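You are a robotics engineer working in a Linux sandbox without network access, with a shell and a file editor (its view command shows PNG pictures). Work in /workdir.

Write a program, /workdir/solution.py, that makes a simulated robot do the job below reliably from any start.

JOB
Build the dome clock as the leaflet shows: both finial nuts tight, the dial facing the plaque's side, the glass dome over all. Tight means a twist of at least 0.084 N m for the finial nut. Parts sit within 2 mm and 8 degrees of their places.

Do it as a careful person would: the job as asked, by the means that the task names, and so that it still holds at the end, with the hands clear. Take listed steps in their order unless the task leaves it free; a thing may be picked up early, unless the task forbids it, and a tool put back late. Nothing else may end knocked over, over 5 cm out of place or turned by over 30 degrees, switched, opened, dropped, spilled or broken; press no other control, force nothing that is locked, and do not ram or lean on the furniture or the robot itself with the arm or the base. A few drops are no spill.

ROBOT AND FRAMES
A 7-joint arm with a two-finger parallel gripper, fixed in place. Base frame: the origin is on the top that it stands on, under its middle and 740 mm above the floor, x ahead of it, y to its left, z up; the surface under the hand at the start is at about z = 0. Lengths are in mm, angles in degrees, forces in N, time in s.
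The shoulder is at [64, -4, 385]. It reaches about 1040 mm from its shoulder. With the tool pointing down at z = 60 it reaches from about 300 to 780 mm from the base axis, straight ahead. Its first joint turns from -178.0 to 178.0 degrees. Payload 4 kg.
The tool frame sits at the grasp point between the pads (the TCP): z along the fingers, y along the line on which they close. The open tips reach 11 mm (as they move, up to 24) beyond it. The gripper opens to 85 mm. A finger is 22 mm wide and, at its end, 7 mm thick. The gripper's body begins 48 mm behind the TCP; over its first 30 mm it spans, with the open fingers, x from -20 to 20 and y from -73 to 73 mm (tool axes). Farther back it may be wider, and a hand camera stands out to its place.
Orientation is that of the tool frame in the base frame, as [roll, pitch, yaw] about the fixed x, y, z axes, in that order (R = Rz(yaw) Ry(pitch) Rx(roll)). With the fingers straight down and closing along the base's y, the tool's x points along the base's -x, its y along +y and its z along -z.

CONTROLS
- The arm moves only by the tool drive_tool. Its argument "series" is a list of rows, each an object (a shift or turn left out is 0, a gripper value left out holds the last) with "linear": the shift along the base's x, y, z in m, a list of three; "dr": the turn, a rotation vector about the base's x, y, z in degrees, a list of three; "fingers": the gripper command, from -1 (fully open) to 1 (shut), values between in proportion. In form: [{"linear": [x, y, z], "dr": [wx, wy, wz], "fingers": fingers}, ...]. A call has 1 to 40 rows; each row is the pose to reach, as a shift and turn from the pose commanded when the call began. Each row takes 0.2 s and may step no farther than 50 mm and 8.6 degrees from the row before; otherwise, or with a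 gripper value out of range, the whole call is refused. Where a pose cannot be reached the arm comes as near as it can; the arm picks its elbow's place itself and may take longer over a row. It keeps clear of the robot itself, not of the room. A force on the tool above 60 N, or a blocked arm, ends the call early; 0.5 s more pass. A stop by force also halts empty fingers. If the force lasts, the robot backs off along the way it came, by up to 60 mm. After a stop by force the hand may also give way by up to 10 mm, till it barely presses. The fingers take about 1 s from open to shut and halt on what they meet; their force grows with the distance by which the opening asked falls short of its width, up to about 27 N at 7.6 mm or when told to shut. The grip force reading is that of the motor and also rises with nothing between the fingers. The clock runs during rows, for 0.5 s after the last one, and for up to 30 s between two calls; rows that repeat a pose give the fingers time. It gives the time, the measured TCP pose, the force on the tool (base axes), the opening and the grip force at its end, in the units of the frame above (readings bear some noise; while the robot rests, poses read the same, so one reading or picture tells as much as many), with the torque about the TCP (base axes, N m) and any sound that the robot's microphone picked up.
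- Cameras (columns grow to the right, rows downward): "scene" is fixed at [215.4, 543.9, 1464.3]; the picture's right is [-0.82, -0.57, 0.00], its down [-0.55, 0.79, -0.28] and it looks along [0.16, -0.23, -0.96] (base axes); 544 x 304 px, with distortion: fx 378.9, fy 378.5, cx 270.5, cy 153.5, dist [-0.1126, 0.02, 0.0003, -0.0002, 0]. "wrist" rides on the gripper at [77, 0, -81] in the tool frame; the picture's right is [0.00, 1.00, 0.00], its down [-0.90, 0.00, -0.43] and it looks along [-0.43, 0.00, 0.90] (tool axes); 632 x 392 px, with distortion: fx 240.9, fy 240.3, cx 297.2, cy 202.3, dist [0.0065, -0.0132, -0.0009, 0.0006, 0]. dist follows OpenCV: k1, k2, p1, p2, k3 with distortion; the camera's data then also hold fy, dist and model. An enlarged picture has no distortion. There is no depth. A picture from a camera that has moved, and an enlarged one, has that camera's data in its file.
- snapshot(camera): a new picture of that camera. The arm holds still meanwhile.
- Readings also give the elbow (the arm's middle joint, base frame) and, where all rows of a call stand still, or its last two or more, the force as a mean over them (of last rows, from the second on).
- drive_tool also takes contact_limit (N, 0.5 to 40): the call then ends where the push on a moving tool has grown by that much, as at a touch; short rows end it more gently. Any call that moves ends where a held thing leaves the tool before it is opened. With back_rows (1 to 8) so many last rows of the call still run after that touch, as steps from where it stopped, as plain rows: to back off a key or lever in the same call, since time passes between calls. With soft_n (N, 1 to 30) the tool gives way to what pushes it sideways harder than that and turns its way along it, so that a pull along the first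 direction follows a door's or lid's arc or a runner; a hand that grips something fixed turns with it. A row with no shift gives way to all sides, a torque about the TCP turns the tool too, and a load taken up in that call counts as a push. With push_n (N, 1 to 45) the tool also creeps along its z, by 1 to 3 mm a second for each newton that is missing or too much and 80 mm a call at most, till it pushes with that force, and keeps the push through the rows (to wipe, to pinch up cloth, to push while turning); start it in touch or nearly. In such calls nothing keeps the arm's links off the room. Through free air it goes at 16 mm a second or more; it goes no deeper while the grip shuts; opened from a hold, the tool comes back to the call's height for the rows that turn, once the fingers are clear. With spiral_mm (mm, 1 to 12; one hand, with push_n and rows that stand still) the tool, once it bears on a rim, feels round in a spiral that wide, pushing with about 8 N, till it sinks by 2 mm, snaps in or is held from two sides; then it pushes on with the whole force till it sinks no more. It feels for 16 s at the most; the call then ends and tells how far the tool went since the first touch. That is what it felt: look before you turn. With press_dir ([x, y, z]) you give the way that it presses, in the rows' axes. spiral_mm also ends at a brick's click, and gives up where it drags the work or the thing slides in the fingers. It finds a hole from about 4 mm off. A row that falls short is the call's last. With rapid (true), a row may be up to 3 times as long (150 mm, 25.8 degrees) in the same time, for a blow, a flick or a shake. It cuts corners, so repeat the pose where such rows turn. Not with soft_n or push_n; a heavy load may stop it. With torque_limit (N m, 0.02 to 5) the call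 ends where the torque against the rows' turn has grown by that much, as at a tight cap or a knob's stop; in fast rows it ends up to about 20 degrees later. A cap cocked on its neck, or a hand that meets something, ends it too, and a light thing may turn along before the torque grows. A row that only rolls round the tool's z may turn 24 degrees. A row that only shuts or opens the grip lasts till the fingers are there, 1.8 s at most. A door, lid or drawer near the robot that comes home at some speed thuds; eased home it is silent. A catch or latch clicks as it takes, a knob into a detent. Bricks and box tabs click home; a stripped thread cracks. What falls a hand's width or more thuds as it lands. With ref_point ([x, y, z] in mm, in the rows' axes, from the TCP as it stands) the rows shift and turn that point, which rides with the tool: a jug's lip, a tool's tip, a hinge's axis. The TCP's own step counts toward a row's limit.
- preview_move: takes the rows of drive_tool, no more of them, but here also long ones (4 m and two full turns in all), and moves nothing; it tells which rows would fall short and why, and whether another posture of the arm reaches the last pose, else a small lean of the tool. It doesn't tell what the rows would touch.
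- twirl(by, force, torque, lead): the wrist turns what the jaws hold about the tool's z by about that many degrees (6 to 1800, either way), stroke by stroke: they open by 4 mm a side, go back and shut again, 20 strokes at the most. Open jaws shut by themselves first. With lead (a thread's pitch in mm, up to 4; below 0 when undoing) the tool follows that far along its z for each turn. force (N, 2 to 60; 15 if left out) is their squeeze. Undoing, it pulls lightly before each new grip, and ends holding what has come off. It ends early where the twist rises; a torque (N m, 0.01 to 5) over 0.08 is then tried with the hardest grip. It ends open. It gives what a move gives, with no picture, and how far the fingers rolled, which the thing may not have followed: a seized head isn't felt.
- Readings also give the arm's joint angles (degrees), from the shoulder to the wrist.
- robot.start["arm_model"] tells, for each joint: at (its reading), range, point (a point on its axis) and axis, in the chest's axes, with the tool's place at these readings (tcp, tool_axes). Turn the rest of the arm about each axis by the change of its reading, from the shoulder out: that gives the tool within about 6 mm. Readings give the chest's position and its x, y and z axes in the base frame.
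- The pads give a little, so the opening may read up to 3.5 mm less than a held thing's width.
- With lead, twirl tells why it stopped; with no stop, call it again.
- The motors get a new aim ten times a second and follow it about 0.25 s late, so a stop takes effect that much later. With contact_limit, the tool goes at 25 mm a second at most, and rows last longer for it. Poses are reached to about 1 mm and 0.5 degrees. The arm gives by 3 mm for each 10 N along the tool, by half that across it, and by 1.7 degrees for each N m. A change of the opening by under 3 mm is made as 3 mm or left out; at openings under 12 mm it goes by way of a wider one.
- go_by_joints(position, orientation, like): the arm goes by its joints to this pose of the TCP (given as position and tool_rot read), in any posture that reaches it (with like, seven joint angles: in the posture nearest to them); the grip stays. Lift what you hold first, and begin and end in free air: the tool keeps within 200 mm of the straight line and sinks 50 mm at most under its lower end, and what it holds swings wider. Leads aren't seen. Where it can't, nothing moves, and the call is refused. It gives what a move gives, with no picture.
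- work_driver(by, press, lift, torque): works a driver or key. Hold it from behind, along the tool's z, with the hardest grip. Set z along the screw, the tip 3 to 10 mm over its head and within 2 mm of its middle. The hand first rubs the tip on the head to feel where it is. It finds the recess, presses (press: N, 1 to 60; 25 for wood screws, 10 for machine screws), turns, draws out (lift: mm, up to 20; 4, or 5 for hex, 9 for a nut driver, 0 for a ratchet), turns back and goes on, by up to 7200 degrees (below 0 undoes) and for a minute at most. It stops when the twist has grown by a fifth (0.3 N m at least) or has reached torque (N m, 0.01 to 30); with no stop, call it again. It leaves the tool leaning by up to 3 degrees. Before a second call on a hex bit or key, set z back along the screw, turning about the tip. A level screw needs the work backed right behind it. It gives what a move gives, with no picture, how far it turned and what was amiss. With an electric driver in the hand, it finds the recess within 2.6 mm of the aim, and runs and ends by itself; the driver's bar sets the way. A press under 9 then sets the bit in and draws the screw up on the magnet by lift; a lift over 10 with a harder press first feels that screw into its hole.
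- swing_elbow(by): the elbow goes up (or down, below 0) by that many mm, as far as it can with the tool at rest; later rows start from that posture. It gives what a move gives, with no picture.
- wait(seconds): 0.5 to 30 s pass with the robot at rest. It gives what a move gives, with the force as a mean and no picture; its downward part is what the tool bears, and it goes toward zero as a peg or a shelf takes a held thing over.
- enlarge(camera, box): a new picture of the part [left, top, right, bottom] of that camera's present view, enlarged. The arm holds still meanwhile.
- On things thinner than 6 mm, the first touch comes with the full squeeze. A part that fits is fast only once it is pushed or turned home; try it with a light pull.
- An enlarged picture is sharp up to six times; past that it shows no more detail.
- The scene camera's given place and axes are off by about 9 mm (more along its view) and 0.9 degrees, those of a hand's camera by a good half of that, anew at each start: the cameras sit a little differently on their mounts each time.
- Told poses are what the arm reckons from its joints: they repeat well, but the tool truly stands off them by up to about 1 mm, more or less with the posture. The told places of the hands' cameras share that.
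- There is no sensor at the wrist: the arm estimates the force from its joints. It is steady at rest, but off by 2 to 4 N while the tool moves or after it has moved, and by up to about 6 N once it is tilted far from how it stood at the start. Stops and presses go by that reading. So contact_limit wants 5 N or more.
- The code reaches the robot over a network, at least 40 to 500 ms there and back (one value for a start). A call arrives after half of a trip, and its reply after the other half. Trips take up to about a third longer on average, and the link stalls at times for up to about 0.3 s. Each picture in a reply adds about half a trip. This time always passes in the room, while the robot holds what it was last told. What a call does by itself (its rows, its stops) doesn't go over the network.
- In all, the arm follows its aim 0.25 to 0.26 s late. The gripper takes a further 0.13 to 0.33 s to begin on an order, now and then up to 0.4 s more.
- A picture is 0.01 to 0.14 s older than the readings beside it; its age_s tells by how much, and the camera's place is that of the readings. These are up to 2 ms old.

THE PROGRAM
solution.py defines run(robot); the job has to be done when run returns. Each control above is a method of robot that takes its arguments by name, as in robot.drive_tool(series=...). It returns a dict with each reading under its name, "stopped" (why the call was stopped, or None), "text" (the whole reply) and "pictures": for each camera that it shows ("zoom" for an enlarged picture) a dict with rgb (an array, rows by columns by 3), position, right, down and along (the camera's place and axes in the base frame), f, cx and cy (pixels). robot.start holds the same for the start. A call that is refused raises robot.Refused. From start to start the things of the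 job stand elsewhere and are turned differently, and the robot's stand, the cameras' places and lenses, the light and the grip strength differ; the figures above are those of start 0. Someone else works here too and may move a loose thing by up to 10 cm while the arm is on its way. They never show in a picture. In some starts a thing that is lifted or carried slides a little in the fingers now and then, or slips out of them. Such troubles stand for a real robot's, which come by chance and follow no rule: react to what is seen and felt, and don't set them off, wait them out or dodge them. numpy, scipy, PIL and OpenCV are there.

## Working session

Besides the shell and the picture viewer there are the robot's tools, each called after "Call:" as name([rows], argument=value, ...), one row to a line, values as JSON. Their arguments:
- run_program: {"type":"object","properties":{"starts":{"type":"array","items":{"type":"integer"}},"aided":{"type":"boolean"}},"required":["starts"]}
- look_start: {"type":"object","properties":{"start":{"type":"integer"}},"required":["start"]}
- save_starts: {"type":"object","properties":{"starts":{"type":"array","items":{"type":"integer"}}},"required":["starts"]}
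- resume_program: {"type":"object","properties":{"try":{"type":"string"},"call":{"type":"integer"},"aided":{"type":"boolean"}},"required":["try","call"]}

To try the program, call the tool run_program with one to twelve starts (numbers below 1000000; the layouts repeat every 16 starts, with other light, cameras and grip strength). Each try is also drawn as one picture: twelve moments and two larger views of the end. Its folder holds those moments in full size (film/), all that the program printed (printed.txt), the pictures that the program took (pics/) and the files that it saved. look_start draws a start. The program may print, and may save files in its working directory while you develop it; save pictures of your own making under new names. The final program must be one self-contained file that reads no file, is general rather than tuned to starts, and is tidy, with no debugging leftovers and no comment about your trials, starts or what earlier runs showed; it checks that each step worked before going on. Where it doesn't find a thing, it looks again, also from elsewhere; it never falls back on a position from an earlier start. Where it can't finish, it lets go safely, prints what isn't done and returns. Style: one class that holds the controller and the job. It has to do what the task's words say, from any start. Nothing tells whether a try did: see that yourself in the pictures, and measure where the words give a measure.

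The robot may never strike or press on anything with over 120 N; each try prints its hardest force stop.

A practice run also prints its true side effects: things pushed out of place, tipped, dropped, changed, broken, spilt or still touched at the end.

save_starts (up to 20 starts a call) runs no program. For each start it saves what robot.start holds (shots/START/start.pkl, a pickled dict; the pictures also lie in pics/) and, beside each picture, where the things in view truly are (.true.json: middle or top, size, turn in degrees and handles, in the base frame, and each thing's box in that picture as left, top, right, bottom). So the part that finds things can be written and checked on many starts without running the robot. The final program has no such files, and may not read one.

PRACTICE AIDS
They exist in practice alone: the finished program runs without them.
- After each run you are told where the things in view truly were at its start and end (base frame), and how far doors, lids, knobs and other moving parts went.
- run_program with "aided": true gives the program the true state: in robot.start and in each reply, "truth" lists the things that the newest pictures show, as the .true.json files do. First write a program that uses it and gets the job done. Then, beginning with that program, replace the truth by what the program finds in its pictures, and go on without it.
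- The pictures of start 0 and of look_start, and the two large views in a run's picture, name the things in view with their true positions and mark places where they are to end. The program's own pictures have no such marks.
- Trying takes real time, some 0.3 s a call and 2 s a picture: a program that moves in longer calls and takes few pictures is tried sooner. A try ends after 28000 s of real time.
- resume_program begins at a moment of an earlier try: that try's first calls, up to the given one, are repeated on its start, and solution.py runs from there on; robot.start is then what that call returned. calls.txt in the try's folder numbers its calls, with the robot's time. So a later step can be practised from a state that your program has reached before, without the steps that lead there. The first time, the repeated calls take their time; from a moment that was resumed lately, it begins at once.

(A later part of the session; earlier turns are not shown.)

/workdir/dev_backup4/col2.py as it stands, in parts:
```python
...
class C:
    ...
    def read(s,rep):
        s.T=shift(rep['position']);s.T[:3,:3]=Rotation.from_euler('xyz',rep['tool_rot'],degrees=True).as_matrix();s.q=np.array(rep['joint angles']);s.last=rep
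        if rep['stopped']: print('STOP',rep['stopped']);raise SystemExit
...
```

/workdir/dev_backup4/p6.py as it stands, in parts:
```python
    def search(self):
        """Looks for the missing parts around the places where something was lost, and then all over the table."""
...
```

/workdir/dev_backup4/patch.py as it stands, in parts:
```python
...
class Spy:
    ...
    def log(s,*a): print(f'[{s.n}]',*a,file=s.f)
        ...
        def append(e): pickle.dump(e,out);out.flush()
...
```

```bash
cd /workdir && for s in 101 105 97; do echo == $s; grep -n -A1 " \. twirl" runs/026_start$s/log.txt | cut -c1-620 | head -40; done; cat dev/t31.py; cat dev/t35.py; cat dev/t23.py; cat dev/smoke.py
```

```text
== 101
1247:[1185]  . twirl 0 {'by': 1200, 'force': 20, 'torque': 0.13, 'lead': 0.8} [437.6, 93.4, 119.5] [179.3, -0.3, 149.4] F [0.2, -0.4, 3.5] g 21.6 q [49, 49, 54, 119, -61, 45, -166] t 2503.7
1248-[1185]    TEXT clock: 2503.7 | position: [437.6, 93.4, 119.5] | tool_rot: [179.3, -0.3, 149.4] | contact_force: [0.2, -0.4, 3.5] | mean force: [0.25, -0.44, 3.45] | wrist_torque: [0.04, 0.01, 0.13] | finger_gap: 21.6 | gripper_force: 0.0 | joint angles: [48.8, 49.1, 53.6, 119.2, -60.8, 45.1, -166.3] | elbow: [278.2, 237.1, 656.0] | chest position: [0.0, 0.1, 384.7] | chest axes: [[1.0, 0.0, 0.0], [0.0, 1.0, 0.0], [0.0, 0.0, 1.0]] | fingers rolled: 1020.0 | strokes: 6
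--
1251:[1188]  . twirl 0 {'by': 1200, 'force': 20, 'torque': 0.13, 'lead': 0.8} [438.2, 93.6, 119.2] [-179.8, -1.6, 158.9] F [0.8, -3.3, 1.1] g 21.6 q [48, 49, 52, 117, -57, 46, -160] t 2576.7
1252-[1188]    TEXT clock: 2576.7 | position: [438.2, 93.6, 119.2] | tool_rot: [-179.8, -1.6, 158.9] | contact_force: [0.8, -3.3, 1.1] | mean force: [0.8, -3.4, 1.15] | wrist_torque: [0.48, -0.02, 0.18] | finger_gap: 21.6 | gripper_force: 0.1 | joint angles: [47.5, 48.9, 51.8, 117.4, -57.0, 45.6, -160.5] | elbow: [282.1, 231.1, 658.1] | chest position: [0.0, 0.1, 384.7] | chest axes: [[1.0, 0.0, 0.0], [0.0, 1.0, 0.0], [0.0, 0.0, 1.0]] | fingers rolled: 890.0 | strokes: 6
--
1255:[1191]  . twirl 0 {'by': 1200, 'force': 20, 'torque': 0.13, 'lead': 0.8} [438.0, 93.4, 117.4] [179.0, 0.2, -60.5] F [0.5, -0.6, 1.9] g 21.6 q [26, 40, 17, 117, -24, 28, -52] t 2617.0 STOP the twist at the wrist rose to the torque asked for
1256-[1191]    TEXT clock: 2617.0 | position: [438.0, 93.4, 117.4] | tool_rot: [179.0, 0.2, -60.5] | contact_force: [0.5, -0.6, 1.9] | mean force: [0.34, -0.83, 2.19] | wrist_torque: [0.12, -0.16, 0.07] | finger_gap: 21.6 | gripper_force: 0.0 | joint angles: [25.8, 39.5, 17.0, 117.1, -23.5, 27.7, -51.8] | elbow: [304.0, 112.0, 709.0] | chest position: [0.0, 0.1, 384.7] | chest axes: [[1.0, 0.0, 0.0], [0.0, 1.0, 0.0], [0.0, 0.0, 1.0]] | fingers rolled: 273.0 | strokes: 4 | stopped: the twist at the wrist rose to the torque asked for
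--
1259:[1194]  . twirl 0 {'by': 1200, 'force': 20, 'torque': 0.13, 'lead': 0.8} [437.9, 93.3, 119.2] [179.9, -0.2, -63.3] F [0.3, 2.0, 2.2] g 21.6 q [26, 39, 18, 118, -25, 27, -53] t 2630.0 STOP the twist at the wrist rose to the torque asked for
1260-[1194]    TEXT clock: 2630.0 | position: [437.9, 93.3, 119.2] | tool_rot: [179.9, -0.2, -63.3] | contact_force: [0.3, 2.0, 2.2] | mean force: [0.26, 1.98, 2.18] | wrist_torque: [-0.21, -0.24, 0.09] | finger_gap: 21.6 | gripper_force: 0.2 | joint angles: [26.4, 38.9, 17.6, 118.0, -24.6, 26.7, -53.4] | elbow: [301.0, 113.1, 711.2] | chest position: [0.0, 0.1, 384.7] | chest axes: [[1.0, 0.0, 0.0], [0.0, 1.0, 0.0], [0.0, 0.0, 1.0]] | fingers rolled: 2.0 | strokes: 2 | stopped: the twist at the wrist rose to the torque asked for
--
1341:[1261]  . twirl 0 {'by': 1200, 'force': 20, 'torque': 0.13, 'lead': 0.8} [491.2, 151.2, 120.4] [179.8, -0.1, 169.2] F [-0.2, -0.5, 2.2] g 21.6 q [50, 52, 51, 106, -54, 50, -163] t 2819.9
1342-[1261]    TEXT clock: 2819.9 | position: [491.2, 151.2, 120.4] | tool_rot: [179.8, -0.1, 169.2] | contact_force: [-0.2, -0.5, 2.2] | mean force: [-0.04, -0.51, 2.09] | wrist_torque: [0.09, -0.2, 0.11] | finger_gap: 21.6 | gripper_force: 0.0 | joint angles: [50.5, 52.4, 50.7, 105.5, -53.7, 49.8, -163.4] | elbow: [279.9, 254.7, 637.0] | chest position: [0.0, 0.1, 384.7] | chest axes: [[1.0, 0.0, 0.0], [0.0, 1.0, 0.0], [0.0, 0.0, 1.0]] | fingers rolled: 1000.0 | strokes: 6
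--
1345:[1264]  . twirl 0 {'by': 1200, 'force': 20, 'torque': 0.13, 'lead': 0.8} [491.1, 151.4, 118.5] [180.0, -0.3, 168.3] F [1.2, 0.2, -0.1] g 21.6 q [50, 52, 49, 105, -53, 49, -165] t 2893.2
1346-[1264]    TEXT clock: 2893.2 | position: [491.1, 151.4, 118.5] | tool_rot: [180.0, -0.3, 168.3] | contact_force: [1.2, 0.2, -0.1] | mean force: [1.22, 0.21, -0.01] | wrist_torque: [0.03, -0.12, 0.12] | finger_gap: 21.6 | gripper_force: 0.0 | joint angles: [49.7, 52.1, 49.1, 105.3, -52.6, 48.9, -165.2] | elbow: [282.0, 251.0, 639.1] | chest position: [0.0, 0.1, 384.7] | chest axes: [[1.0, 0.0, 0.0], [0.0, 1.0, 0.0], [0.0, 0.0, 1.0]] | fingers rolled: 900.0 | strokes: 6
--
1349:[1267]  . twirl 0 {'by': 1200, 'force': 20, 'torque': 0.13, 'lead': 0.8} [491.3, 151.4, 117.6] [179.8, -0.2, -61.6] F [1.3, 0.6, 3.4] g 21.6 q [31, 44, 18, 105, -21, 35, -62] t 2933.8 STOP the twist at the wrist rose to the torque asked for
1350-[1267]    TEXT clock: 2933.8 | position: [491.3, 151.4, 117.6] | tool_rot: [179.8, -0.2, -61.6] | contact_force: [1.3, 0.6, 3.4] | mean force: [1.45, 0.62, 3.3] | wrist_torque: [-0.02, -0.03, 0.16] | finger_gap: 21.6 | gripper_force: 0.0 | joint angles: [30.9, 43.9, 17.5, 104.6, -20.9, 34.8, -62.3] | elbow: [314.2, 146.0, 687.1] | chest position: [0.0, 0.1, 384.7] | chest axes: [[1.0, 0.0, 0.0], [0.0, 1.0, 0.0], [0.0, 0.0, 1.0]] | fingers rolled: 266.0 | strokes: 4 | stopped: the twist at the wrist rose to the torque asked for
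--
1353:[1270]  . twirl 0 {'by': 1200, 'force': 20, 'torque': 0.13, 'lead': 0.8} [491.7, 151.1, 118.6] [179.9, -0.2, -65.4] F [1.9, -0.1, 1.1] g 21.6 q [32, 44, 18, 105, -22, 35, -65] t 2947.5 STOP the twist at the wrist rose to the torque asked for
1354-[1270]    TEXT clock: 2947.5 | position: [491.7, 151.1, 118.6] | tool_rot: [179.9, -0.2, -65.4] | contact_force: [1.9, -0.1, 1.1] | mean force: [2.1, -0.05, 1.12] | wrist_torque: [-0.02, -0.01, 0.11] | finger_gap: 21.6 | gripper_force: 0.1 | joint angles: [31.6, 43.9, 18.5, 104.7, -22.1, 35.1, -65.0] | elbow: [313.0, 149.1, 687.0] | chest position: [0.0, 0.1, 384.7] | chest axes: [[1.0, 0.0, 0.0], [0.0, 1.0, 0.0], [0.0, 0.0, 1.0]] | fingers rolled: 2.0 | strokes: 2 | stopped: the twist at the wrist rose to the torque asked for
== 105
1177:[1108]  . twirl 0 {'by': 1200, 'force': 20, 'torque': 0.13, 'lead': 0.8} [436.8, 166.9, 119.8] [-178.8, -0.7, 165.0] F [-0.9, 0.4, 0.5] g 21.5 q [56, 49, 50, 113, -53, 46, -170] t 2543.2
1178-[1108]    TEXT clock: 2543.2 | position: [436.8, 166.9, 119.8] | tool_rot: [-178.8, -0.7, 165.0] | contact_force: [-0.9, 0.4, 0.5] | mean force: [-1.03, 0.27, 0.45] | wrist_torque: [-0.1, -0.2, -0.03] | finger_gap: 21.5 | gripper_force: 0.1 | joint angles: [56.5, 49.4, 49.7, 113.0, -53.0, 45.5, -170.2] | elbow: [244.0, 265.0, 655.0] | chest position: [0.1, -0.0, 384.6] | chest axes: [[1.0, 0.0, 0.0], [0.0, 1.0, 0.0], [0.0, 0.0, 1.0]] | fingers rolled: 810.0 | strokes: 6
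--
1181:[1111]  . twirl 0 {'by': 1200, 'force': 20, 'torque': 0.13, 'lead': 0.8} [436.4, 166.3, 120.2] [179.7, -0.1, 165.1] F [0.3, -0.4, -0.4] g 21.5 q [57, 49, 51, 115, -56, 45, -166] t 2616.7
1182-[1111]    TEXT clock: 2616.7 | position: [436.4, 166.3, 120.2] | tool_rot: [179.7, -0.1, 165.1] | contact_force: [0.3, -0.4, -0.4] | mean force: [0.3, -0.14, -0.47] | wrist_torque: [0.04, -0.06, -0.04] | finger_gap: 21.5 | gripper_force: 0.0 | joint angles: [56.8, 49.2, 50.7, 114.7, -56.5, 45.1, -166.3] | elbow: [242.9, 265.2, 656.0] | chest position: [0.1, -0.0, 384.6] | chest axes: [[1.0, 0.0, 0.0], [0.0, 1.0, 0.0], [0.0, 0.0, 1.0]] | fingers rolled: 900.0 | strokes: 6
--
1185:[1114]  . twirl 0 {'by': 1200, 'force': 20, 'torque': 0.13, 'lead': 0.8} [436.5, 166.8, 117.7] [179.3, -0.1, -46.1] F [-1.2, -0.2, -0.2] g 20.8 q [34, 41, 15, 113, -19, 29, -52] t 2670.1 STOP the twist at the wrist rose to the torque asked for
1186-[1114]    TEXT clock: 2670.1 | position: [436.5, 166.8, 117.7] | tool_rot: [179.3, -0.1, -46.1] | contact_force: [-1.2, -0.2, -0.2] | mean force: [-1.1, -0.12, -0.26] | wrist_torque: [0.13, -0.27, 0.01] | finger_gap: 20.8 | gripper_force: 0.1 | joint angles: [34.1, 40.6, 14.6, 113.0, -18.8, 29.4, -52.4] | elbow: [291.1, 150.0, 703.1] | chest position: [0.1, -0.0, 384.6] | chest axes: [[1.0, 0.0, 0.0], [0.0, 1.0, 0.0], [0.0, 0.0, 1.0]] | fingers rolled: 425.0 | strokes: 5 | stopped: the twist at the wrist rose to the torque asked for
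--
1189:[1117]  . twirl 0 {'by': 1200, 'force': 20, 'torque': 0.13, 'lead': 0.8} [436.7, 166.6, 117.5] [179.4, -0.9, -47.2] F [0.1, 1.5, -0.3] g 21.5 q [35, 40, 16, 113, -19, 29, -54] t 2684.0 STOP the twist at the wrist rose to the torque asked for
1190-[1117]    TEXT clock: 2684.0 | position: [436.7, 166.6, 117.5] | tool_rot: [179.4, -0.9, -47.2] | contact_force: [0.1, 1.5, -0.3] | mean force: [0.14, 1.62, -0.36] | wrist_torque: [-0.22, 0.01, 0.11] | finger_gap: 21.5 | gripper_force: 0.0 | joint angles: [35.2, 40.5, 15.5, 113.4, -19.0, 28.7, -53.7] | elbow: [287.9, 154.0, 704.0] | chest position: [0.1, -0.0, 384.6] | chest axes: [[1.0, 0.0, 0.0], [0.0, 1.0, 0.0], [0.0, 0.0, 1.0]] | fingers rolled: 1.0 | strokes: 2 | stopped: the twist at the wrist rose to the torque asked for
--
1270:[1186]  . twirl 0 {'by': 1200, 'force': 20, 'torque': 0.13, 'lead': 0.8} [493.9, 219.8, 118.8] [-179.6, 0.3, 175.5] F [-0.9, -0.2, 0.5] g 21.5 q [57, 54, 49, 100, -51, 52, -169] t 2886.9
1271-[1186]    TEXT clock: 2886.9 | position: [493.9, 219.8, 118.8] | tool_rot: [-179.6, 0.3, 175.5] | contact_force: [-0.9, -0.2, 0.5] | mean force: [-1.11, -0.34, 0.28] | wrist_torque: [0.0, -0.22, 0.02] | finger_gap: 21.5 | gripper_force: 0.1 | joint angles: [56.6, 54.3, 49.4, 99.5, -51.2, 51.5, -169.2] | elbow: [256.1, 282.9, 626.1] | chest position: [0.1, -0.0, 384.6] | chest axes: [[1.0, 0.0, 0.0], [0.0, 1.0, 0.0], [0.0, 0.0, 1.0]] | fingers rolled: 980.0 | strokes: 6
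--
1274:[1189]  . twirl 0 {'by': 1200, 'force': 20, 'torque': 0.13, 'lead': 0.8} [495.5, 219.3, 118.4] [179.3, -0.2, -174.7] F [-1.0, -0.8, 0.3] g 21.5 q [54, 53, 45, 99, -49, 50, -160] t 2960.3
1275-[1189]    TEXT clock: 2960.3 | position: [495.5, 219.3, 118.4] | tool_rot: [179.3, -0.2, -174.7] | contact_force: [-1.0, -0.8, 0.3] | mean force: [-1.27, -0.94, 0.2] | wrist_torque: [0.2, -0.15, -0.02] | finger_gap: 21.5 | gripper_force: 0.1 | joint angles: [53.6, 52.9, 45.4, 99.2, -49.0, 50.0, -160.3] | elbow: [266.8, 267.9, 635.1] | chest position: [0.1, -0.0, 384.6] | chest axes: [[1.0, 0.0, 0.0], [0.0, 1.0, 0.0], [0.0, 0.0, 1.0]] | fingers rolled: 890.0 | strokes: 6
--
1278:[1192]  . twirl 0 {'by': 1200, 'force': 20, 'torque': 0.13, 'lead': 0.8} [495.2, 219.3, 118.1] [178.9, 0.5, -43.4] F [-2.0, 0.2, 1.0] g 20.8 q [35, 46, 14, 97, -15, 40, -57] t 3000.9 STOP the twist at the wrist rose to the torque asked for
1279-[1192]    TEXT clock: 3000.9 | position: [495.2, 219.3, 118.1] | tool_rot: [178.9, 0.5, -43.4] | contact_force: [-2.0, 0.2, 1.0] | mean force: [-1.96, 0.13, 1.03] | wrist_torque: [-0.05, -0.37, 0.03] | finger_gap: 20.8 | gripper_force: 0.1 | joint angles: [35.1, 46.3, 13.5, 96.9, -15.3, 39.8, -57.0] | elbow: [312.9, 171.0, 674.1] | chest position: [0.1, -0.0, 384.6] | chest axes: [[1.0, 0.0, 0.0], [0.0, 1.0, 0.0], [0.0, 0.0, 1.0]] | fingers rolled: 271.0 | strokes: 4 | stopped: the twist at the wrist rose to the torque asked for
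--
1282:[1195]  . twirl 0 {'by': 1200, 'force': 20, 'torque': 0.13, 'lead': 0.8} [494.2, 219.7, 117.8] [-179.6, -0.9, -72.1] F [-1.1, 0.8, -0.2] g 21.5 q [41, 47, 22, 99, -24, 39, -79] t 3016.5 STOP the twist at the wrist rose to the torque asked for
1283-[1195]    TEXT clock: 3016.5 | position: [494.2, 219.7, 117.8] | tool_rot: [-179.6, -0.9, -72.1] | contact_force: [-1.1, 0.8, -0.2] | mean force: [-1.27, 0.93, -0.13] | wrist_torque: [-0.04, -0.29, -0.12] | finger_gap: 21.5 | gripper_force: 0.0 | joint angles: [41.0, 46.6, 21.6, 99.0, -23.8, 38.7, -79.0] | elbow: [296.1, 197.0, 672.1] | chest position: [0.1, -0.0, 384.6] | chest axes: [[1.0, 0.0, 0.0], [0.0, 1.0, 0.0], [0.0, 0.0, 1.0]] | fingers rolled: 23.0 | strokes: 2 | stopped: the twist at the wrist rose to the torque asked for
--
1286:[1198]  . twirl 0 {'by': 1200, 'force': 20, 'torque': 0.13, 'lead': 0.8} [494.2, 219.2, 117.8] [180.0, -1.3, -75.5] F [-1.2, -1.1, 0.6] g 21.5 q [42, 47, 23, 98, -24, 40, -82] t 3030.8 STOP the twist at the wrist rose to the torque asked for
1287-[1198]    TEXT clock: 3030.8 | position: [494.2, 219.2, 117.8] | tool_rot: [180.0, -1.3, -75.5] | contact_force: [-1.2, -1.1, 0.6] | mean force: [-1.1, -0.97, 0.6] | wrist_torque: [0.28, -0.29, -0.04] | finger_gap: 21.5 | gripper_force: 0.1 | joint angles: [41.9, 47.0, 23.0, 98.4, -24.4, 39.8, -82.1] | elbow: [294.0, 202.9, 670.1] | chest position: [0.1, -0.0, 384.6] | chest axes: [[1.0, 0.0, 0.0], [0.0, 1.0, 0.0], [0.0, 0.0, 1.0]] | fingers rolled: 2.0 | strokes: 2 | stopped: the twist at the wrist rose to the torque asked for
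== 97
1344:[1395]  . twirl 0 {'by': 1200, 'force': 20, 'torque': 0.13, 'lead': 0.8} [316.4, 372.9, 118.5] [180.0, 0.8, -155.7] F [1.2, -1.9, 4.3] g 21.5 q [85, 50, 46, 107, -51, 45, -167] t 2658.4
1345-[1395]    TEXT clock: 2658.4 | position: [316.4, 372.9, 118.5] | tool_rot: [180.0, 0.8, -155.7] | contact_force: [1.2, -1.9, 4.3] | mean force: [1.08, -1.89, 4.36] | wrist_torque: [0.21, 0.34, -0.1] | finger_gap: 21.5 | gripper_force: 0.0 | joint angles: [84.9, 50.1, 46.0, 107.1, -50.6, 45.0, -166.8] | elbow: [95.9, 324.0, 651.1] | chest position: [-0.1, 0.0, 384.8] | chest axes: [[1.0, 0.0, 0.0], [0.0, 1.0, 0.0], [0.0, 0.0, 1.0]] | fingers rolled: 950.0 | strokes: 6
--
1348:[1398]  . twirl 0 {'by': 1200, 'force': 20, 'torque': 0.13, 'lead': 0.8} [317.0, 373.3, 118.6] [-179.9, 0.5, -155.9] F [1.1, 1.8, 2.4] g 21.5 q [85, 50, 46, 107, -50, 45, -167] t 2730.8
1349-[1398]    TEXT clock: 2730.8 | position: [317.0, 373.3, 118.6] | tool_rot: [-179.9, 0.5, -155.9] | contact_force: [1.1, 1.8, 2.4] | mean force: [1.25, 1.51, 2.52] | wrist_torque: [-0.21, 0.29, 0.11] | finger_gap: 21.5 | gripper_force: 0.0 | joint angles: [84.7, 50.2, 45.8, 106.7, -50.1, 45.3, -167.4] | elbow: [98.0, 323.9, 651.0] | chest position: [-0.1, 0.0, 384.8] | chest axes: [[1.0, 0.0, 0.0], [0.0, 1.0, 0.0], [0.0, 0.0, 1.0]] | fingers rolled: 900.0 | strokes: 6
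--
1352:[1401]  . twirl 0 {'by': 1200, 'force': 20, 'torque': 0.13, 'lead': 0.8} [316.5, 373.7, 116.7] [-179.6, 0.3, -71.6] F [2.9, -0.7, 2.5] g 21.5 q [72, 44, 25, 106, -30, 35, -100] t 2771.6 STOP the twist at the wrist rose to the torque asked for
1353-[1401]    TEXT clock: 2771.6 | position: [316.5, 373.7, 116.7] | tool_rot: [-179.6, 0.3, -71.6] | contact_force: [2.9, -0.7, 2.5] | mean force: [2.91, -0.68, 2.51] | wrist_torque: [0.07, 0.51, -0.09] | finger_gap: 21.5 | gripper_force: 0.0 | joint angles: [71.7, 44.5, 24.6, 106.3, -30.3, 35.3, -99.9] | elbow: [159.0, 280.0, 683.0] | chest position: [-0.1, 0.0, 384.8] | chest axes: [[1.0, 0.0, 0.0], [0.0, 1.0, 0.0], [0.0, 0.0, 1.0]] | fingers rolled: 317.0 | strokes: 4 | stopped: the twist at the wrist rose to the torque asked for
--
1356:[1404]  . twirl 0 {'by': 1200, 'force': 20, 'torque': 0.13, 'lead': 0.8} [317.3, 373.3, 117.8] [179.6, 0.8, -156.6] F [1.6, 0.3, 0.5] g 22.0 q [84, 50, 44, 107, -50, 44, -168] t 2836.7
1357-[1404]    TEXT clock: 2836.7 | position: [317.3, 373.3, 117.8] | tool_rot: [179.6, 0.8, -156.6] | contact_force: [1.6, 0.3, 0.5] | mean force: [1.95, 0.11, 1.08] | wrist_torque: [0.03, 0.33, 0.02] | finger_gap: 22.0 | gripper_force: 0.1 | joint angles: [83.7, 49.6, 44.3, 107.1, -49.9, 44.0, -168.1] | elbow: [102.0, 321.2, 654.0] | chest position: [-0.1, 0.0, 384.8] | chest axes: [[1.0, 0.0, 0.0], [0.0, 1.0, 0.0], [0.0, 0.0, 1.0]] | fingers rolled: 621.0 | strokes: 6
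--
1360:[1407]  . twirl 0 {'by': 1200, 'force': 20, 'torque': 0.13, 'lead': 0.8} [316.7, 373.2, 117.6] [179.9, 0.3, -177.9] F [1.4, -0.7, 1.5] g 22.0 q [96, 66, 72, 107, -70, 67, -175] t 2900.6
1361-[1407]    TEXT clock: 2900.6 | position: [316.7, 373.2, 117.6] | tool_rot: [179.9, 0.3, -177.9] | contact_force: [1.4, -0.7, 1.5] | mean force: [1.37, -0.36, 1.84] | wrist_torque: [0.21, 0.27, 0.09] | finger_gap: 22.0 | gripper_force: 0.0 | joint angles: [96.3, 65.5, 72.3, 107.0, -70.1, 66.9, -175.2] | elbow: [26.9, 384.2, 554.1] | chest position: [-0.1, 0.0, 384.8] | chest axes: [[1.0, 0.0, 0.0], [0.0, 1.0, 0.0], [0.0, 0.0, 1.0]] | fingers rolled: 361.0 | strokes: 8
--
1364:[1410]  . twirl 0 {'by': 1200, 'force': 20, 'torque': 0.13, 'lead': 0.8} [315.9, 373.2, 115.7] [179.6, -0.4, 22.2] F [3.2, 0.9, 2.7] g 21.5 q [69, 44, 20, 106, -24, 34, -12] t 2952.6 STOP the twist at the wrist rose to the torque asked for
1365-[1410]    TEXT clock: 2952.6 | position: [315.9, 373.2, 115.7] | tool_rot: [179.6, -0.4, 22.2] | contact_force: [3.2, 0.9, 2.7] | mean force: [3.05, 0.79, 2.66] | wrist_torque: [0.0, 0.47, 0.15] | finger_gap: 21.5 | gripper_force: 0.0 | joint angles: [68.9, 43.9, 19.8, 106.0, -23.8, 34.0, -12.2] | elbow: [171.2, 272.3, 685.9] | chest position: [-0.1, 0.0, 384.8] | chest axes: [[1.0, 0.0, 0.0], [0.0, 1.0, 0.0], [0.0, 0.0, 1.0]] | fingers rolled: 146.0 | strokes: 6 | stopped: the twist at the wrist rose to the torque asked for
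--
1368:[1413]  . twirl 0 {'by': 1200, 'force': 20, 'torque': 0.13, 'lead': 0.8} [316.2, 373.0, 118.6] [-179.9, 0.1, -122.5] F [1.8, -0.6, 2.4] g 21.5 q [87, 52, 51, 106, -54, 49, -131] t 2981.8 STOP the twist at the wrist rose to the torque asked for
1369-[1413]    TEXT clock: 2981.8 | position: [316.2, 373.0, 118.6] | tool_rot: [-179.9, 0.1, -122.5] | contact_force: [1.8, -0.6, 2.4] | mean force: [1.83, -0.69, 2.41] | wrist_torque: [0.14, 0.32, -0.06] | finger_gap: 21.5 | gripper_force: 0.1 | joint angles: [87.2, 52.5, 50.9, 106.5, -54.3, 49.1, -130.7] | elbow: [84.0, 335.9, 637.0] | chest position: [-0.1, 0.0, 384.8] | chest axes: [[1.0, 0.0, 0.0], [0.0, 1.0, 0.0], [0.0, 0.0, 1.0]] | fingers rolled: 142.0 | strokes: 5 | stopped: the twist at the wrist rose to the torque asked for
--
1372:[1416]  . twirl 0 {'by': 1200, 'force': 20, 'torque': 0.13, 'lead': 0.8} [316.1, 372.5, 117.9] [179.2, 0.2, -158.5] F [1.9, 2.1, 0.7] g 21.5 q [84, 50, 45, 107, -51, 45, -169] t 3042.9
1373-[1416]    TEXT clock: 3042.9 | position: [316.1, 372.5, 117.9] | tool_rot: [179.2, 0.2, -158.5] | contact_force: [1.9, 2.1, 0.7] | mean force: [1.84, 2.27, 0.71] | wrist_torque: [-0.32, 0.17, -0.04] | finger_gap: 21.5 | gripper_force: 0.1 | joint angles: [83.9, 49.9, 45.2, 107.2, -51.1, 45.1, -168.6] | elbow: [102.1, 321.8, 652.0] | chest position: [-0.1, 0.0, 384.8] | chest axes: [[1.0, 0.0, 0.0], [0.0, 1.0, 0.0], [0.0, 0.0, 1.0]] | fingers rolled: 571.0 | strokes: 6
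--
1376:[1419]  . twirl 0 {'by': 1200, 'force': 20, 'torque': 0.13, 'lead': 0.8} [316.3, 373.0, 117.2] [-179.8, 0.6, -109.9] F [0.9, 1.3, 1.9] g 21.2 q [78, 47, 35, 107, -41, 39, -129] t 3110.5
1377-[1419]    TEXT clock: 3110.5 | position: [316.3, 373.0, 117.2] | tool_rot: [-179.8, 0.6, -109.9] | contact_force: [0.9, 1.3, 1.9] | mean force: [0.94, 1.22, 2.03] | wrist_torque: [-0.17, 0.27, -0.07] | finger_gap: 21.2 | gripper_force: 0.1 | joint angles: [78.2, 46.6, 34.8, 106.8, -41.0, 39.1, -128.8] | elbow: [129.0, 300.1, 670.9] | chest position: [-0.1, 0.0, 384.8] | chest axes: [[1.0, 0.0, 0.0], [0.0, 1.0, 0.0], [0.0, 0.0, 1.0]] | fingers rolled: 484.0 | strokes: 7
--
1380:[1422]  . twirl 0 {'by': 1200, 'force': 20, 'torque': 0.13, 'lead': 0.8} [316.4, 373.0, 118.7] [179.2, 0.2, -164.8] F [1.0, -0.6, 1.9] g 21.5 q [84, 50, 45, 107, -51, 45, -175] t 3171.1
1381-[1422]    TEXT clock: 3171.1 | position: [316.4, 373.0, 118.7] | tool_rot: [179.2, 0.2, -164.8] | contact_force: [1.0, -0.6, 1.9] | mean force: [1.09, -0.64, 2.01] | wrist_torque: [0.06, 0.16, -0.07] | finger_gap: 21.5 | gripper_force: 0.0 | joint angles: [84.0, 49.9, 45.4, 107.0, -51.0, 45.3, -175.0] | elbow: [101.0, 321.9, 653.1] | chest position: [-0.1, 0.0, 384.8] | chest axes: [[1.0, 0.0, 0.0], [0.0, 1.0, 0.0], [0.0, 0.0, 1.0]] | fingers rolled: 591.0 | strokes: 5
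--
1401:[1438]  . twirl 0 {'by': 1200, 'force': 20, 'torque': 0.13, 'lead': 0.8} [316.6, 374.0, 116.1] [-179.6, 0.1, -92.4] F [2.1, -1.4, 1.0] g 21.5 q [60, 43, 6, 106, -7, 32, -141] t 3205.8 STOP the twist at the wrist rose to the torque asked for
1402-[1438]    TEXT clock: 3205.8 | position: [316.6, 374.0, 116.1] | tool_rot: [-179.6, 0.1, -92.4] | contact_force: [2.1, -1.4, 1.0] | mean force: [2.22, -1.42, 1.14] | wrist_torque: [0.27, 0.45, -0.04] | finger_gap: 21.5 | gripper_force: 0.1 | joint angles: [59.5, 42.9, 5.9, 105.5, -7.3, 31.6, -141.4] | elbow: [209.8, 243.9, 693.0] | chest position: [-0.1, 0.0, 384.8] | chest axes: [[1.0, 0.0, 0.0], [0.0, 1.0, 0.0], [0.0, 0.0, 1.0]] | fingers rolled: 56.0 | strokes: 2 | stopped: the twist at the wrist rose to the torque asked for
--
1405:[1441]  . twirl 0 {'by': 1200, 'force': 20, 'torque': 0.13, 'lead': 0.8} [316.6, 374.2, 119.5] [-179.8, 1.6, -77.5] F [2.4, 0.1, 3.2] g 22.0 q [73, 44, 27, 107, -35, 36, -101] t 3268.2
1406-[1441]    TEXT clock: 3268.2 | position: [316.6, 374.2, 119.5] | tool_rot: [-179.8, 1.6, -77.5] | contact_force: [2.4, 0.1, 3.2] | mean force: [2.66, 0.22, 3.43] | wrist_torque: [-0.06, 0.47, 0.1] | finger_gap: 22.0 | gripper_force: 0.0 | joint angles: [72.9, 44.4, 27.4, 107.0, -35.2, 36.0, -100.8] | elbow: [153.0, 281.9, 683.1] | chest position: [-0.1, 0.0, 384.8] | chest axes: [[1.0, 0.0, 0.0], [0.0, 1.0, 0.0], [0.0, 0.0, 1.0]] | fingers rolled: 310.0 | strokes: 8
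--
1409:[1444]  . twirl 0 {'by': 1200, 'force': 20, 'torque': 0.13, 'lead': 0.8} [317.3, 373.5, 120.7] [179.5, 0.2, -169.4] F [0.7, 0.6, 1.9] g 21.5 q [89, 54, 54, 107, -57, 51, -175] t 3339.7
1410-[1444]    TEXT clock: 3339.7 | position: [317.3, 373.5, 120.7] | tool_rot: [179.5, 0.2, -169.4] | contact_force: [0.7, 0.6, 1.9] | mean force: [0.75, 0.63, 2.1] | wrist_torque: [-0.08, 0.3, -0.11] | finger_gap: 21.5 | gripper_force: 0.0 | joint angles: [88.6, 53.6, 53.9, 106.7, -57.0, 51.2, -175.1] | elbow: [77.1, 341.0, 630.9] | chest position: [-0.1, 0.0, 384.8] | chest axes: [[1.0, 0.0, 0.0], [0.0, 1.0, 0.0], [0.0, 0.0, 1.0]] | fingers rolled: 620.0 | strokes: 7
--
1413:[1447]  . twirl 0 {'by': 1200, 'force': 20, 'torque': 0.13, 'lead': 0.8} [316.9, 373.6, 116.7] [-179.5, -0.9, -24.6] F [0.8, -1.7, 2.9] g 21.5 q [68, 44, 18, 106, -22, 33, -61] t 3399.1 STOP the twist at the wrist rose to the torque asked for
exec(open('/workdir/dev/sv.py').read())
L=fits('026_start107');ims=[]
for e in L:
    if e['n']==1237 and e['who']=='refit':
        for v in mkviews(e):
            ims.append(draw(v,[(NUT.shape,e['prior'])],1));ims.append(draw(v,[(NUT.shape,e['pose'])],1))
L=fits('026_start98')
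for e in L:
    if e['n']==1122 and e['who']=='refit':
        for v in mkviews(e):
            ims.append(draw(v,[(NUT.shape,e['prior'])],1));ims.append(draw(v,[(NUT.shape,e['pose'])],1))
sheet(ims,2)
exec(open('/workdir/dev/sv.py').read())
from scipy.optimize import minimize
D={k:Record(**v) for k,v in pickle.load(open('/workdir/dev/fingers.pkl','rb')).items()}
def tips(p):
    w,y0,y1,y2,z0,z1,c,d=p
    return model([prism([(s*x,z) for s in SIDES for x,z in ((w,z0),(w,z1-c),(w-d,z1))],k*a,k*b,FACING) for k in SIDES for a,b in ((y0,y1),(y1,y2))],grain=50)
p=np.array([11,42.6,44.3,49.3,fingertip(85)-37.8,fingertip(85),3.5,3.5])
def ev(p,keys,reaches=(2,1.2,.7,.35,.2)):
    m=tips(p);R=[fit(m,np.eye(4),[D[k]],(),reaches,(3,3,3,.01,.01,.01),count=400) for k in keys]
    return np.array([[*r[0][:3,3],r[1]] for r in R])
keys=[97,98,100,101,105,108,110,16,17,18,19,20]
def cost(p):
    r=ev(p,keys);return -r[:,3].mean()+.1*np.sum(np.median(r[:,[0,2]],0)**2)
best=cost(p);print(best)
for step in (.4,.2,.1):
    for rep in range(2):
        for i in range(8):
            for s in (1,-1):
                while True:
                    q=p.copy();q[i]+=s*step;c=cost(q)
                    if c<best-1e-4: best,p=c,q
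                    else: break
    print(step,best,p)
r=ev(p,list(D))
for k,x in zip(D,r): print(k,x)
sheet([draw(D[s],[(tips(p),shift(ev(p,[s])[0,:3]))],2,gamma=2)[300:,:] for s in (101,107)],1)
exec(open('/workdir/dev/sv.py').read())
def offc(s):
    class R: pass
    r=R();r.start=pickle.load(open(f'/workdir/shots/{s%16}/start.pkl','rb'));c=Clockmaker(r);d=stock(s)
    c.mat,c.wood,c.correction,c.table=d.mat,d.wood,d.E,d.table;c.things=[Thing(KN[n],T) for n,T in d.things];c.table=np.array([[-700,-390],[550,300.]]);c.mat=c.mat@turn(Z,180*(c.mat[:3,1]@c.mat[:3,3]<0));c.wall=365
    for t in c.things:
        if t.kind is BASE: t.seat=np.eye(4)
    return c
def desc(w):
    if w.cost==np.inf: return 'NONE'
    T=w.tool;return f"c{w.cost:.0f} p{w.grip.pitch} x{w.grip.hold[0,3]:.0f} w{w.grip.width} g{w.gap} lean{np.degrees(np.arcsin(T[2,0])):.0f}/{np.degrees(np.arcsin(T[2,1])):.0f}"
for s in map(int,sys.argv[1:]):
    c=offc(s);print(s,c.free_spots()[:2,:2].tolist())
    for kind,seat in STEPS:
        t=c.loose(kind);t0=time.time();tilt=angle(t.pose[:3,2],Z);o=f"{kind.name[-8:]:8s} t{tilt:.0f} "
        if tilt>3 and kind is not CARRIER or kind is BALL:
            w=c.choose_grip(t,lambda g:releases(kind,g)[0].min(),lambda g,cl:0);o+='stage '+desc(w)
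            if w.cost<np.inf: cs,h=releases(kind,w.grip);i=cs.argmin();o+=f" rel{LEANS[i]} c{cs[i]:.0f} | "
            t.pose=shift(c.free_spots()[0])
        w=c.choose_grip(t,lambda g:0.4*abs(g.pitch),lambda g,cl:c.placing(kind,g,seat,cl).cost);o+='direct '+desc(w)
        if w.cost<np.inf:
            p=c.placing(kind,w.grip,seat,c.obstacles(but=[t]));b=[x for x in c.things if x.kind is BASE][0].pose
            o+=f" place c{p.cost:.0f} drop{p.drop} g{p.gap} cam{bearing((inverse(b)@p.tool)[:3,0]):.0f}"
        t.pose=c.goal(kind,seat);t.seat=seat
        if 'NONE' in o or kind in(NUT,DOME,MOVEMENT) or tilt>3: print('  ',o,f'{time.time()-t0:.1f}s')
import ast,builtins,pickle,runpy,sys,types
src=open('/workdir/solution.py').read();G=runpy.run_path('/workdir/solution.py');tree=ast.parse(src)
r=types.SimpleNamespace(start=pickle.load(open('/workdir/shots/0/start.pkl','rb')));c=G['Clockmaker'](r)
import symtable
def walk(t):
    for s in t.get_symbols():
        if t.get_name()!="top" and s.is_global() and s.is_referenced() and s.get_name() not in G and not hasattr(builtins,s.get_name()): print('undefined',s.get_name(),'in',t.get_name())
    for ch in t.get_children(): walk(ch)
walk(symtable.symtable(src,'s','exec'))
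cls=[n for n in tree.body if isinstance(n,ast.ClassDef) and n.name=='Clockmaker'][0]
at=[n for n in ast.walk(cls) if isinstance(n,ast.Attribute) and isinstance(n.value,ast.Name) and n.value.id=='self']
st={n.attr for n in at if isinstance(n.ctx,ast.Store)}
for a in {n.attr for n in at}-st:
    if not hasattr(c,a): print('no attribute',a)
```

```bash
cd /workdir && grep -h "REFUSED" runs/02*/log.txt | cut -c1-300 | sort | uniq -c | sort -rn | head -20; grep -h "STOP" runs/02[4-6]*/log.txt | grep -v twirl | sed 's/.*STOP//' | sed 's/[0-9.]\+/N/g' | sort | uniq -c | sort -rn | head; grep -h "TROUBLE" runs/026*/log.txt | sed 's/^\[[0-9]*\]//' | cut -c1-130| sort | uniq -c | sort -rn | head -40
```

```text
      1 [151] go_by_joints REFUSED it found no way there; nothing moved
      1 [1161] go_by_joints REFUSED it found no way there; nothing moved
     21  stopped in row N: the force on the tool changed by as much as was asked; the commanded pose now lies on the row's line, as far along as the tool got
      8  the held thing left the tool; the commanded pose is now the measured one
      6  stopped in row N: the held thing left the tool; the commanded pose is now the measured one
      1  the force on the tool passed its limit at N N (the readings are from after the stop); the commanded pose is now the measured one heard=thud
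      1  the force on the tool passed its limit at N N (the readings are from after the stop); the commanded pose is now the measured one
      1  stopped in row N: the held thing left the tool; the commanded pose is now the measured one heard=thud
      1  stopped in row N: the arm was blocked (arm near the robot's body); the commanded pose is now the measured one
     16  !! TROUBLE in assemble there is no clear way for the arm
      8  !! TROUBLE in examine_ball there is no clear way for the arm
      7  !! TROUBLE in pick the finial nut is no longer where it was
      7  !! TROUBLE in assemble the finial nut is no longer where it was
      6  !! TROUBLE in assemble a move was stopped: it fell short
      5  !! TROUBLE in survey there is no clear way for the arm
      5  !! TROUBLE in search there is no clear way for the arm
      5  !! TROUBLE in pick the fingers missed the crest
      5  !! TROUBLE in assemble the fingers missed the crest
      4  !! TROUBLE in tighten the finial nut is not on its rod
      4  !! TROUBLE in set_down there is no clear way for the arm
      4  !! TROUBLE in assemble the pendulum ball slipped out of the fingers
      4  !! TROUBLE in assemble the finial nut is not on its rod
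      3  !! TROUBLE in take_stock there is no clear way for the arm
      3  !! TROUBLE in set_down the finial nut slipped out of the fingers
      3  !! TROUBLE in recover there is no clear way for the arm
      3  !! TROUBLE in insert a move was stopped: it fell short
      3  !! TROUBLE in assemble the finial nut slipped out of the fingers
      2  !! TROUBLE in set_down the pendulum ball slipped out of the fingers
      2  !! TROUBLE in insert the pendulum ball slipped out of the fingers
      2  !! TROUBLE in examine_ball a move was stopped: it fell short
      2  !! TROUBLE in assemble the crest slipped out of the fingers
      1  !! TROUBLE in tighten the finial nut does not get tight
      1  !! TROUBLE in take_stock the arm refused a move: it found no way there; nothing moved
      1  !! TROUBLE in set_down the glass dome slipped out of the fingers
      1  !! TROUBLE in set_down the crest slipped out of the fingers
      1  !! TROUBLE in set_down the arm refused a move: it found no way there; nothing moved
      1  !! TROUBLE in set_down a move was stopped: the force on the tool passed its limit at 67 N (the readings are from after the stop);
      1  !! TROUBLE in set_down a move was stopped: the force on the tool passed its limit at 60 N (the readings are from after the stop);
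      1  !! TROUBLE in recover the finial nut slipped out of the fingers
      1  !! TROUBLE in recover a move was stopped: the force on the tool passed its limit at 67 N (the readings are from after the stop); 
      1  !! TROUBLE in recover a move was stopped: the force on the tool passed its limit at 60 N (the readings are from after the stop); 
      1  !! TROUBLE in pick there is no clear way for the arm
      1  !! TROUBLE in pick the pendulum ball is no longer where it was
      1  !! TROUBLE in pick the guard cup is no longer where it was
      1  !! TROUBLE in pick the fluted column is no longer where it was
      1  !! TROUBLE in pick the column plinth slipped out of the fingers
      1  !! TROUBLE in pick the column plinth is no longer where it was
      1  !! TROUBLE in pick a move was stopped: it fell short
      1  !! TROUBLE in make_room the glass dome slipped out of the fingers
```

```bash
cd /workdir && for s in 97 98 100 101 105 107 108 110; do grep -n -B2 "TROUBLE.*fell short" runs/026_start$s/log.txt | grep -E " \. (drive|go_by)" | tail -3 | cut -c1-220 | sed "s/^/$s /"; done; grep -h -A3 -B3 "REFUSED" runs/026*/log.txt | cut -c1-200; grep -h -m1 -i "short" runs/026*/log.txt | cut -c1-900 | head -5
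```

```text
97 1592-[1638]  . drive 4  [315.8, 374.5, 125.6] [180.0, -2.9, -15.1] F [5.3, 0.8, 3.3] g 13.3 q [58, 42, 2, 106, 3, 32, -75] t 3752.7
97 1694-[1720]  . drive 11 {'contact_limit': 6} [316.8, 373.6, 125.8] [-179.5, 2.3, -44.8] F [1.0, -0.9, 14.4] g 13.3 q [53, 42, -1, 106, -2, 32, -97] t 3905.3
97 1695-[1721]  . drive 4  [316.8, 373.5, 125.9] [-179.6, 2.3, -44.8] F [2.2, 1.9, 3.4] g 13.3 q [53, 42, -1, 106, -2, 32, -97] t 3906.7
98 1295-[1282]  . drive 6  [270.1, 363.4, 135.0] [179.9, -1.4, -165.3] F [0.1, -5.4, 14.4] g 13.2 q [58, 39, -1, 110, 0, 32, 136] t 2425.6
98 1612-[1505]  . go_by 0  [138.8, 390.2, 99.8] [180.0, -23.9, 128.8] F [1.4, -0.1, 4.1] g 22.4 q [61, 43, -1, 129, 87, -21, -22] t 2883.1
98 1613-[1506]  . drive 4  [140.2, 390.4, 57.7] [179.2, -22.3, 128.8] F [1.1, -2.5, 15.7] g 22.4 q [64, 50, 2, 128, 70, -23, -5] t 2884.5
110 624-[686]  . drive 21  [343.6, 318.2, 225.6] [179.9, 40.0, -165.0] F [2.3, 0.2, -1.2] g 84.9 q [110, 35, 54, 137, -30, -7, 158] t 1227.6
110 714-[781]  . drive 5  [322.8, 351.4, 29.8] [-180.0, 40.1, -150.1] F [1.2, -1.3, 0.7] g 84.9 q [81, 66, 14, 136, -21, -52, 148] t 1404.9
110 715-[783]  . drive 18  [323.4, 351.3, 227.9] [179.9, 40.1, -150.1] F [1.9, -0.8, -0.5] g 84.9 q [100, 29, 40, 140, -22, -16, 164] t 1408.8
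[1159]   fit settle finial nut [1159] d [-0.03  1.15  0.08] w [-0.   -0.57 -0.02] share 0.66 len 60
[1159] == set_down  cpu 335
[1160]  . drive 4  [287.8, 162.0, 76.1] [179.2, 3.3, -66.0] F [-1.3, -1.1, -1.9] g 14.0 q [26, 42, -8, 138, -104, -2, 6] t 2286.6
[1161] go_by_joints REFUSED it found no way there; nothing moved
[1161] !! TROUBLE in set_down the arm refused a move: it found no way there; nothing moved
[1161] !! TROUBLE in assemble the arm refused a move: it found no way there; nothing moved
[1161] == recover  cpu 337
--
[147]  . go_by 0  [244.1, -88.3, 188.2] [-179.7, 10.1, -60.2] F [-1.0, 0.8, 0.5] g 85.1 q [-32, 18, 2, 140, -10, 31, -18] t 264.0
[148]  . drive 3  [244.3, -88.3, 188.3] [-179.8, 10.1, -60.1] F [-0.9, 0.9, 0.6] g 85.1 q [-32, 18, 2, 140, -10, 31, -18] t 265.1
[150]  . go_by 0  [246.0, 75.8, 187.3] [-179.8, 9.4, 22.4] F [1.1, 0.5, 2.1] g 85.1 q [22, 18, 1, 140, 0, 32, 1] t 268.7
[151] go_by_joints REFUSED it found no way there; nothing moved
[151] !! TROUBLE in take_stock the arm refused a move: it found no way there; nothing moved
[151] == recover  cpu 34
[151] == take_stock  cpu 34
[686] !! TROUBLE in examine_ball a move was stopped: it fell short
[1638] !! TROUBLE in insert a move was stopped: it fell short
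[1282] !! TROUBLE in insert a move was stopped: it fell short
```

```bash
cd /workdir && for s in 97 98 100 101 105 107 108 110; do grep -n -E "== pick crest" runs/026_start$s/log.txt | cut -c1-200 | sed "s/^/$s /"; done; grep -h -B6 "TROUBLE in pick the fingers missed the crest" runs/026*/log.txt | grep " \. drive" | cut -c1-150; echo; grep -h "twirl" runs/0*/log.txt | grep -o "STOP.*" | sort | uniq -c; ls runs/026_start101 | grep -v state_ 
```

```text
97 1486:[1541] == pick crest [278.8   71.51  20.13] tilt 0 c59 pitch20 hold[ 3.76  0.   29.72] gap13.0 lean-20/0 cpu 423
100 1498:[1392] == pick crest [386.18 -97.01  20.16] tilt 0 c11 pitch0 hold[-0.    0.   30.38] gap13.0 lean0/0 cpu 365
100 1610:[1489] == pick crest [ 305.13 -198.3     2.68] tilt 90 c214 pitch-90 hold[-5.    0.   21.94] gap47.0 lean-0/0 cpu 389
100 1653:[1533] == pick crest [ 306.33 -194.95    2.72] tilt 90 c211 pitch90 hold[ 5.    0.   21.94] gap47.0 lean-0/-0 cpu 395
100 1694:[1574] == pick crest [ 308.38 -183.97    2.9 ] tilt 91 c215 pitch-90 hold[-5.    0.   21.94] gap47.0 lean-1/0 cpu 401
100 1729:[1608] == pick crest [ 277.63 -406.59    2.52] tilt 89 c208 pitch90 hold[ 5.    0.   21.94] gap47.0 lean-1/0 cpu 406
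100 1780:[1655] == pick crest [ 318.71 -369.22    2.45] tilt 90 c217 pitch-90 hold[-5.    0.   21.94] gap47.0 lean0/-0 cpu 413
100 1823:[1699] == pick crest [ 319.72 -369.2     2.54] tilt 89 c217 pitch-90 hold[-5.    0.   21.94] gap47.0 lean1/-0 cpu 419
100 1864:[1741] == pick crest [ 319.96 -369.73    2.52] tilt 89 c217 pitch-90 hold[-5.    0.   21.94] gap47.0 lean1/0 cpu 425
100 1897:[1773] == pick crest [ 360.   -327.03    2.48] tilt 89 c209 pitch90 hold[ 5.    0.   21.94] gap47.0 lean-1/0 cpu 429
101 1402:[1304] == pick crest [363.66 -84.83  20.16] tilt 0 c10 pitch0 hold[-0.    0.   30.38] gap13.0 lean-0/0 cpu 342
105 1512:[1374] == pick crest [342.11  23.37  20.14] tilt 0 c9 pitch0 hold[-0.    0.   30.38] gap13.0 lean0/0 cpu 346
[1498]  . drive 3  [309.6, -198.8, 49.4] [179.8, 0.2, -6.1] F [0.4, -1.5, -0.2] g 46.8 q [-38, 47, 0, 131, 2, 2, 30] t 3277.8
[1500]  . drive 5 {'contact_limit': 7} [310.5, -199.0, 39.5] [180.0, 1.4, -6.1] F [-1.0, -0.3, -0.2] g 46.8 q [-37, 49, 1, 130, 2, 3, 30] t 3279.7
[1501]  . drive 8 {'contact_limit': 7} [310.4, -199.0, 24.4] [180.0, 1.4, -6.1] F [0.1, -1.9, -1.3] g 46.8 q [-37, 51, 1, 129, 2, 1, 30] t 3281.9
[1502]  . drive 1  [311.3, -199.6, 27.6] [179.9, 1.1, -6.1] F [0.5, 1.2, 7.8] g 0.0 q [-38, 51, 1, 129, 2, 1, 30] t 3287.6
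[1503]  . drive 1  [311.2, -199.5, 27.4] [179.9, 1.0, -6.1] F [1.2, -1.7, -1.0] g 47.2 q [-38, 51, 1, 129, 2, 1, 30] t 3289.6
[1543]  . drive 5 {'contact_limit': 7} [310.6, -194.3, 39.1] [179.5, 1.7, 174.7] F [0.7, -1.7, -1.6] g 47.2 q [-41, 49, -2, 132, -4, -2, -142] t 3365.
[1544]  . drive 7 {'contact_limit': 7} [311.3, -194.7, 24.5] [179.5, 1.7, 174.7] F [-0.8, -1.2, -3.3] g 47.2 q [-41, 51, -2, 132, -4, -4, -141] t 3367
[1545]  . drive 1  [311.8, -196.0, 27.6] [179.6, 1.8, 174.7] F [0.0, -1.4, 6.6] g 0.0 q [-41, 51, -2, 132, -4, -4, -141] t 3369.0
[1546]  . drive 1  [311.9, -196.1, 27.8] [179.5, 1.7, 174.7] F [0.0, -1.0, -2.2] g 47.2 q [-41, 51, -2, 132, -4, -3, -141] t 3371.1
[1666]  . drive 3  [316.7, -365.0, 49.3] [-179.4, -0.4, 116.3] F [-0.4, -0.6, -2.0] g 47.2 q [-66, 53, -17, 106, 32, 27, 143] t 3607.7
[1668]  . drive 5 {'contact_limit': 7} [317.1, -364.6, 38.7] [-179.9, 0.6, 116.7] F [-0.6, -1.2, -1.2] g 47.2 q [-65, 54, -15, 107, 33, 23, 142] t 360
[1669]  . drive 8 {'contact_limit': 7} [317.2, -363.9, 24.0] [-179.9, 0.6, 116.7] F [0.6, -0.9, -0.8] g 47.2 q [-64, 56, -14, 107, 34, 21, 141] t 3611
[1670]  . drive 1  [317.7, -364.7, 27.6] [-179.9, 0.6, 116.8] F [0.9, 0.1, 4.4] g 0.0 q [-64, 55, -14, 106, 34, 22, 141] t 3617.4
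[1671]  . drive 1  [317.7, -364.9, 27.9] [-179.8, 0.5, 116.7] F [-0.7, -1.1, -2.1] g 46.8 q [-64, 55, -14, 106, 34, 22, 141] t 3619.4
[1708]  . drive 3  [317.3, -365.1, 49.6] [-179.8, -0.7, 115.7] F [0.6, -1.4, -0.9] g 47.2 q [-66, 53, -17, 105, 31, 27, 143] t 3688.4
[1710]  . drive 5 {'contact_limit': 7} [318.3, -364.2, 39.1] [179.9, 0.2, 116.1] F [3.2, -1.5, -1.4] g 47.2 q [-65, 54, -15, 106, 32, 24, 142] t 3690.
[1711]  . drive 8 {'contact_limit': 7} [318.3, -364.3, 24.1] [179.9, 0.2, 116.1] F [0.1, -2.7, -0.3] g 47.2 q [-64, 56, -14, 106, 33, 22, 142] t 3692.
[1712]  . drive 1  [318.7, -365.5, 27.3] [179.9, 0.4, 116.1] F [1.4, -1.1, 3.9] g 0.0 q [-65, 55, -14, 106, 32, 22, 142] t 3698.1
[1713]  . drive 1  [318.5, -365.3, 27.2] [179.9, 0.3, 116.1] F [0.2, -0.6, -2.7] g 47.2 q [-65, 55, -14, 106, 32, 22, 142] t 3700.2
[1781]  . drive 3  [359.6, -321.9, 50.0] [179.5, 0.6, -81.0] F [0.5, -0.9, -1.8] g 47.2 q [-47, 51, 1, 107, -1, 23, -32] t 3823.6
[1783]  . drive 5 {'contact_limit': 7} [359.1, -322.5, 38.8] [179.3, 1.2, -81.0] F [-1.8, 0.4, 0.2] g 47.2 q [-47, 52, 1, 106, -2, 23, -32] t 3825.5
[1784]  . drive 8 {'contact_limit': 7} [359.1, -322.1, 24.4] [179.3, 1.2, -81.0] F [-0.4, -0.9, -1.7] g 47.2 q [-47, 54, 1, 106, -2, 21, -32] t 3827.7
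[1785]  . drive 1  [361.7, -322.3, 27.6] [179.7, 1.3, -80.9] F [2.0, 0.0, 3.9] g 0.0 q [-47, 54, 0, 106, -2, 21, -32] t 3829.3
[1786]  . drive 1  [361.4, -322.4, 28.0] [179.7, 1.3, -80.9] F [0.3, -0.9, -1.6] g 47.6 q [-47, 54, 0, 106, -2, 21, -32] t 3831.3

      1 STOP the grip shut on nothing
      8 STOP the jaws are shut, and hold nothing
     30 STOP the twist at the wrist rose to the torque asked for
calls.txt
film
film.png
fits.pkl
log.txt
pics
printed.txt
solution.py
```

```bash
cd /workdir && python3 - <<'E'
import glob,re,collections,numpy as np
D=collections.defaultdict(list)
for f in glob.glob('runs/026*/log.txt'):
    L=open(f).read().split('\n')
    for i,l in enumerate(L):
        if 'SEATED' in l and 'True' in l:
            m=re.search(r'fit refit (.*?) \[.*share ([\d.]+) len (\d+)',L[i-1])
            if m: D[m[1]].append(float(m[2]))
        m=re.search(r'fit refit base \[.*share ([\d.]+) len (\d+)',l)
        if m: D['base'].append(float(m[1]))
for k,v in D.items(): print(k,len(v),np.percentile(v,[0,10,50,90]).round(2))
E
```

```text
base 378 [0.06 0.57 0.69 0.78]
guard cup 8 [0.51 0.52 0.64 0.83]
pendulum carrier 8 [0.49 0.52 0.56 0.67]
pendulum ball 28 [0.6  0.62 0.75 0.85]
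column plinth 14 [0.53 0.54 0.62 0.73]
fluted column 13 [0.4  0.52 0.6  0.65]
platform 6 [0.58 0.6  0.66 0.71]
finial nut 6 [0.48 0.52 0.56 0.6 ]
movement 3 [0.61 0.61 0.63 0.66]
crest 2 [0.56 0.57 0.59 0.61]
glass dome 2 [0.51 0.51 0.52 0.53]
```

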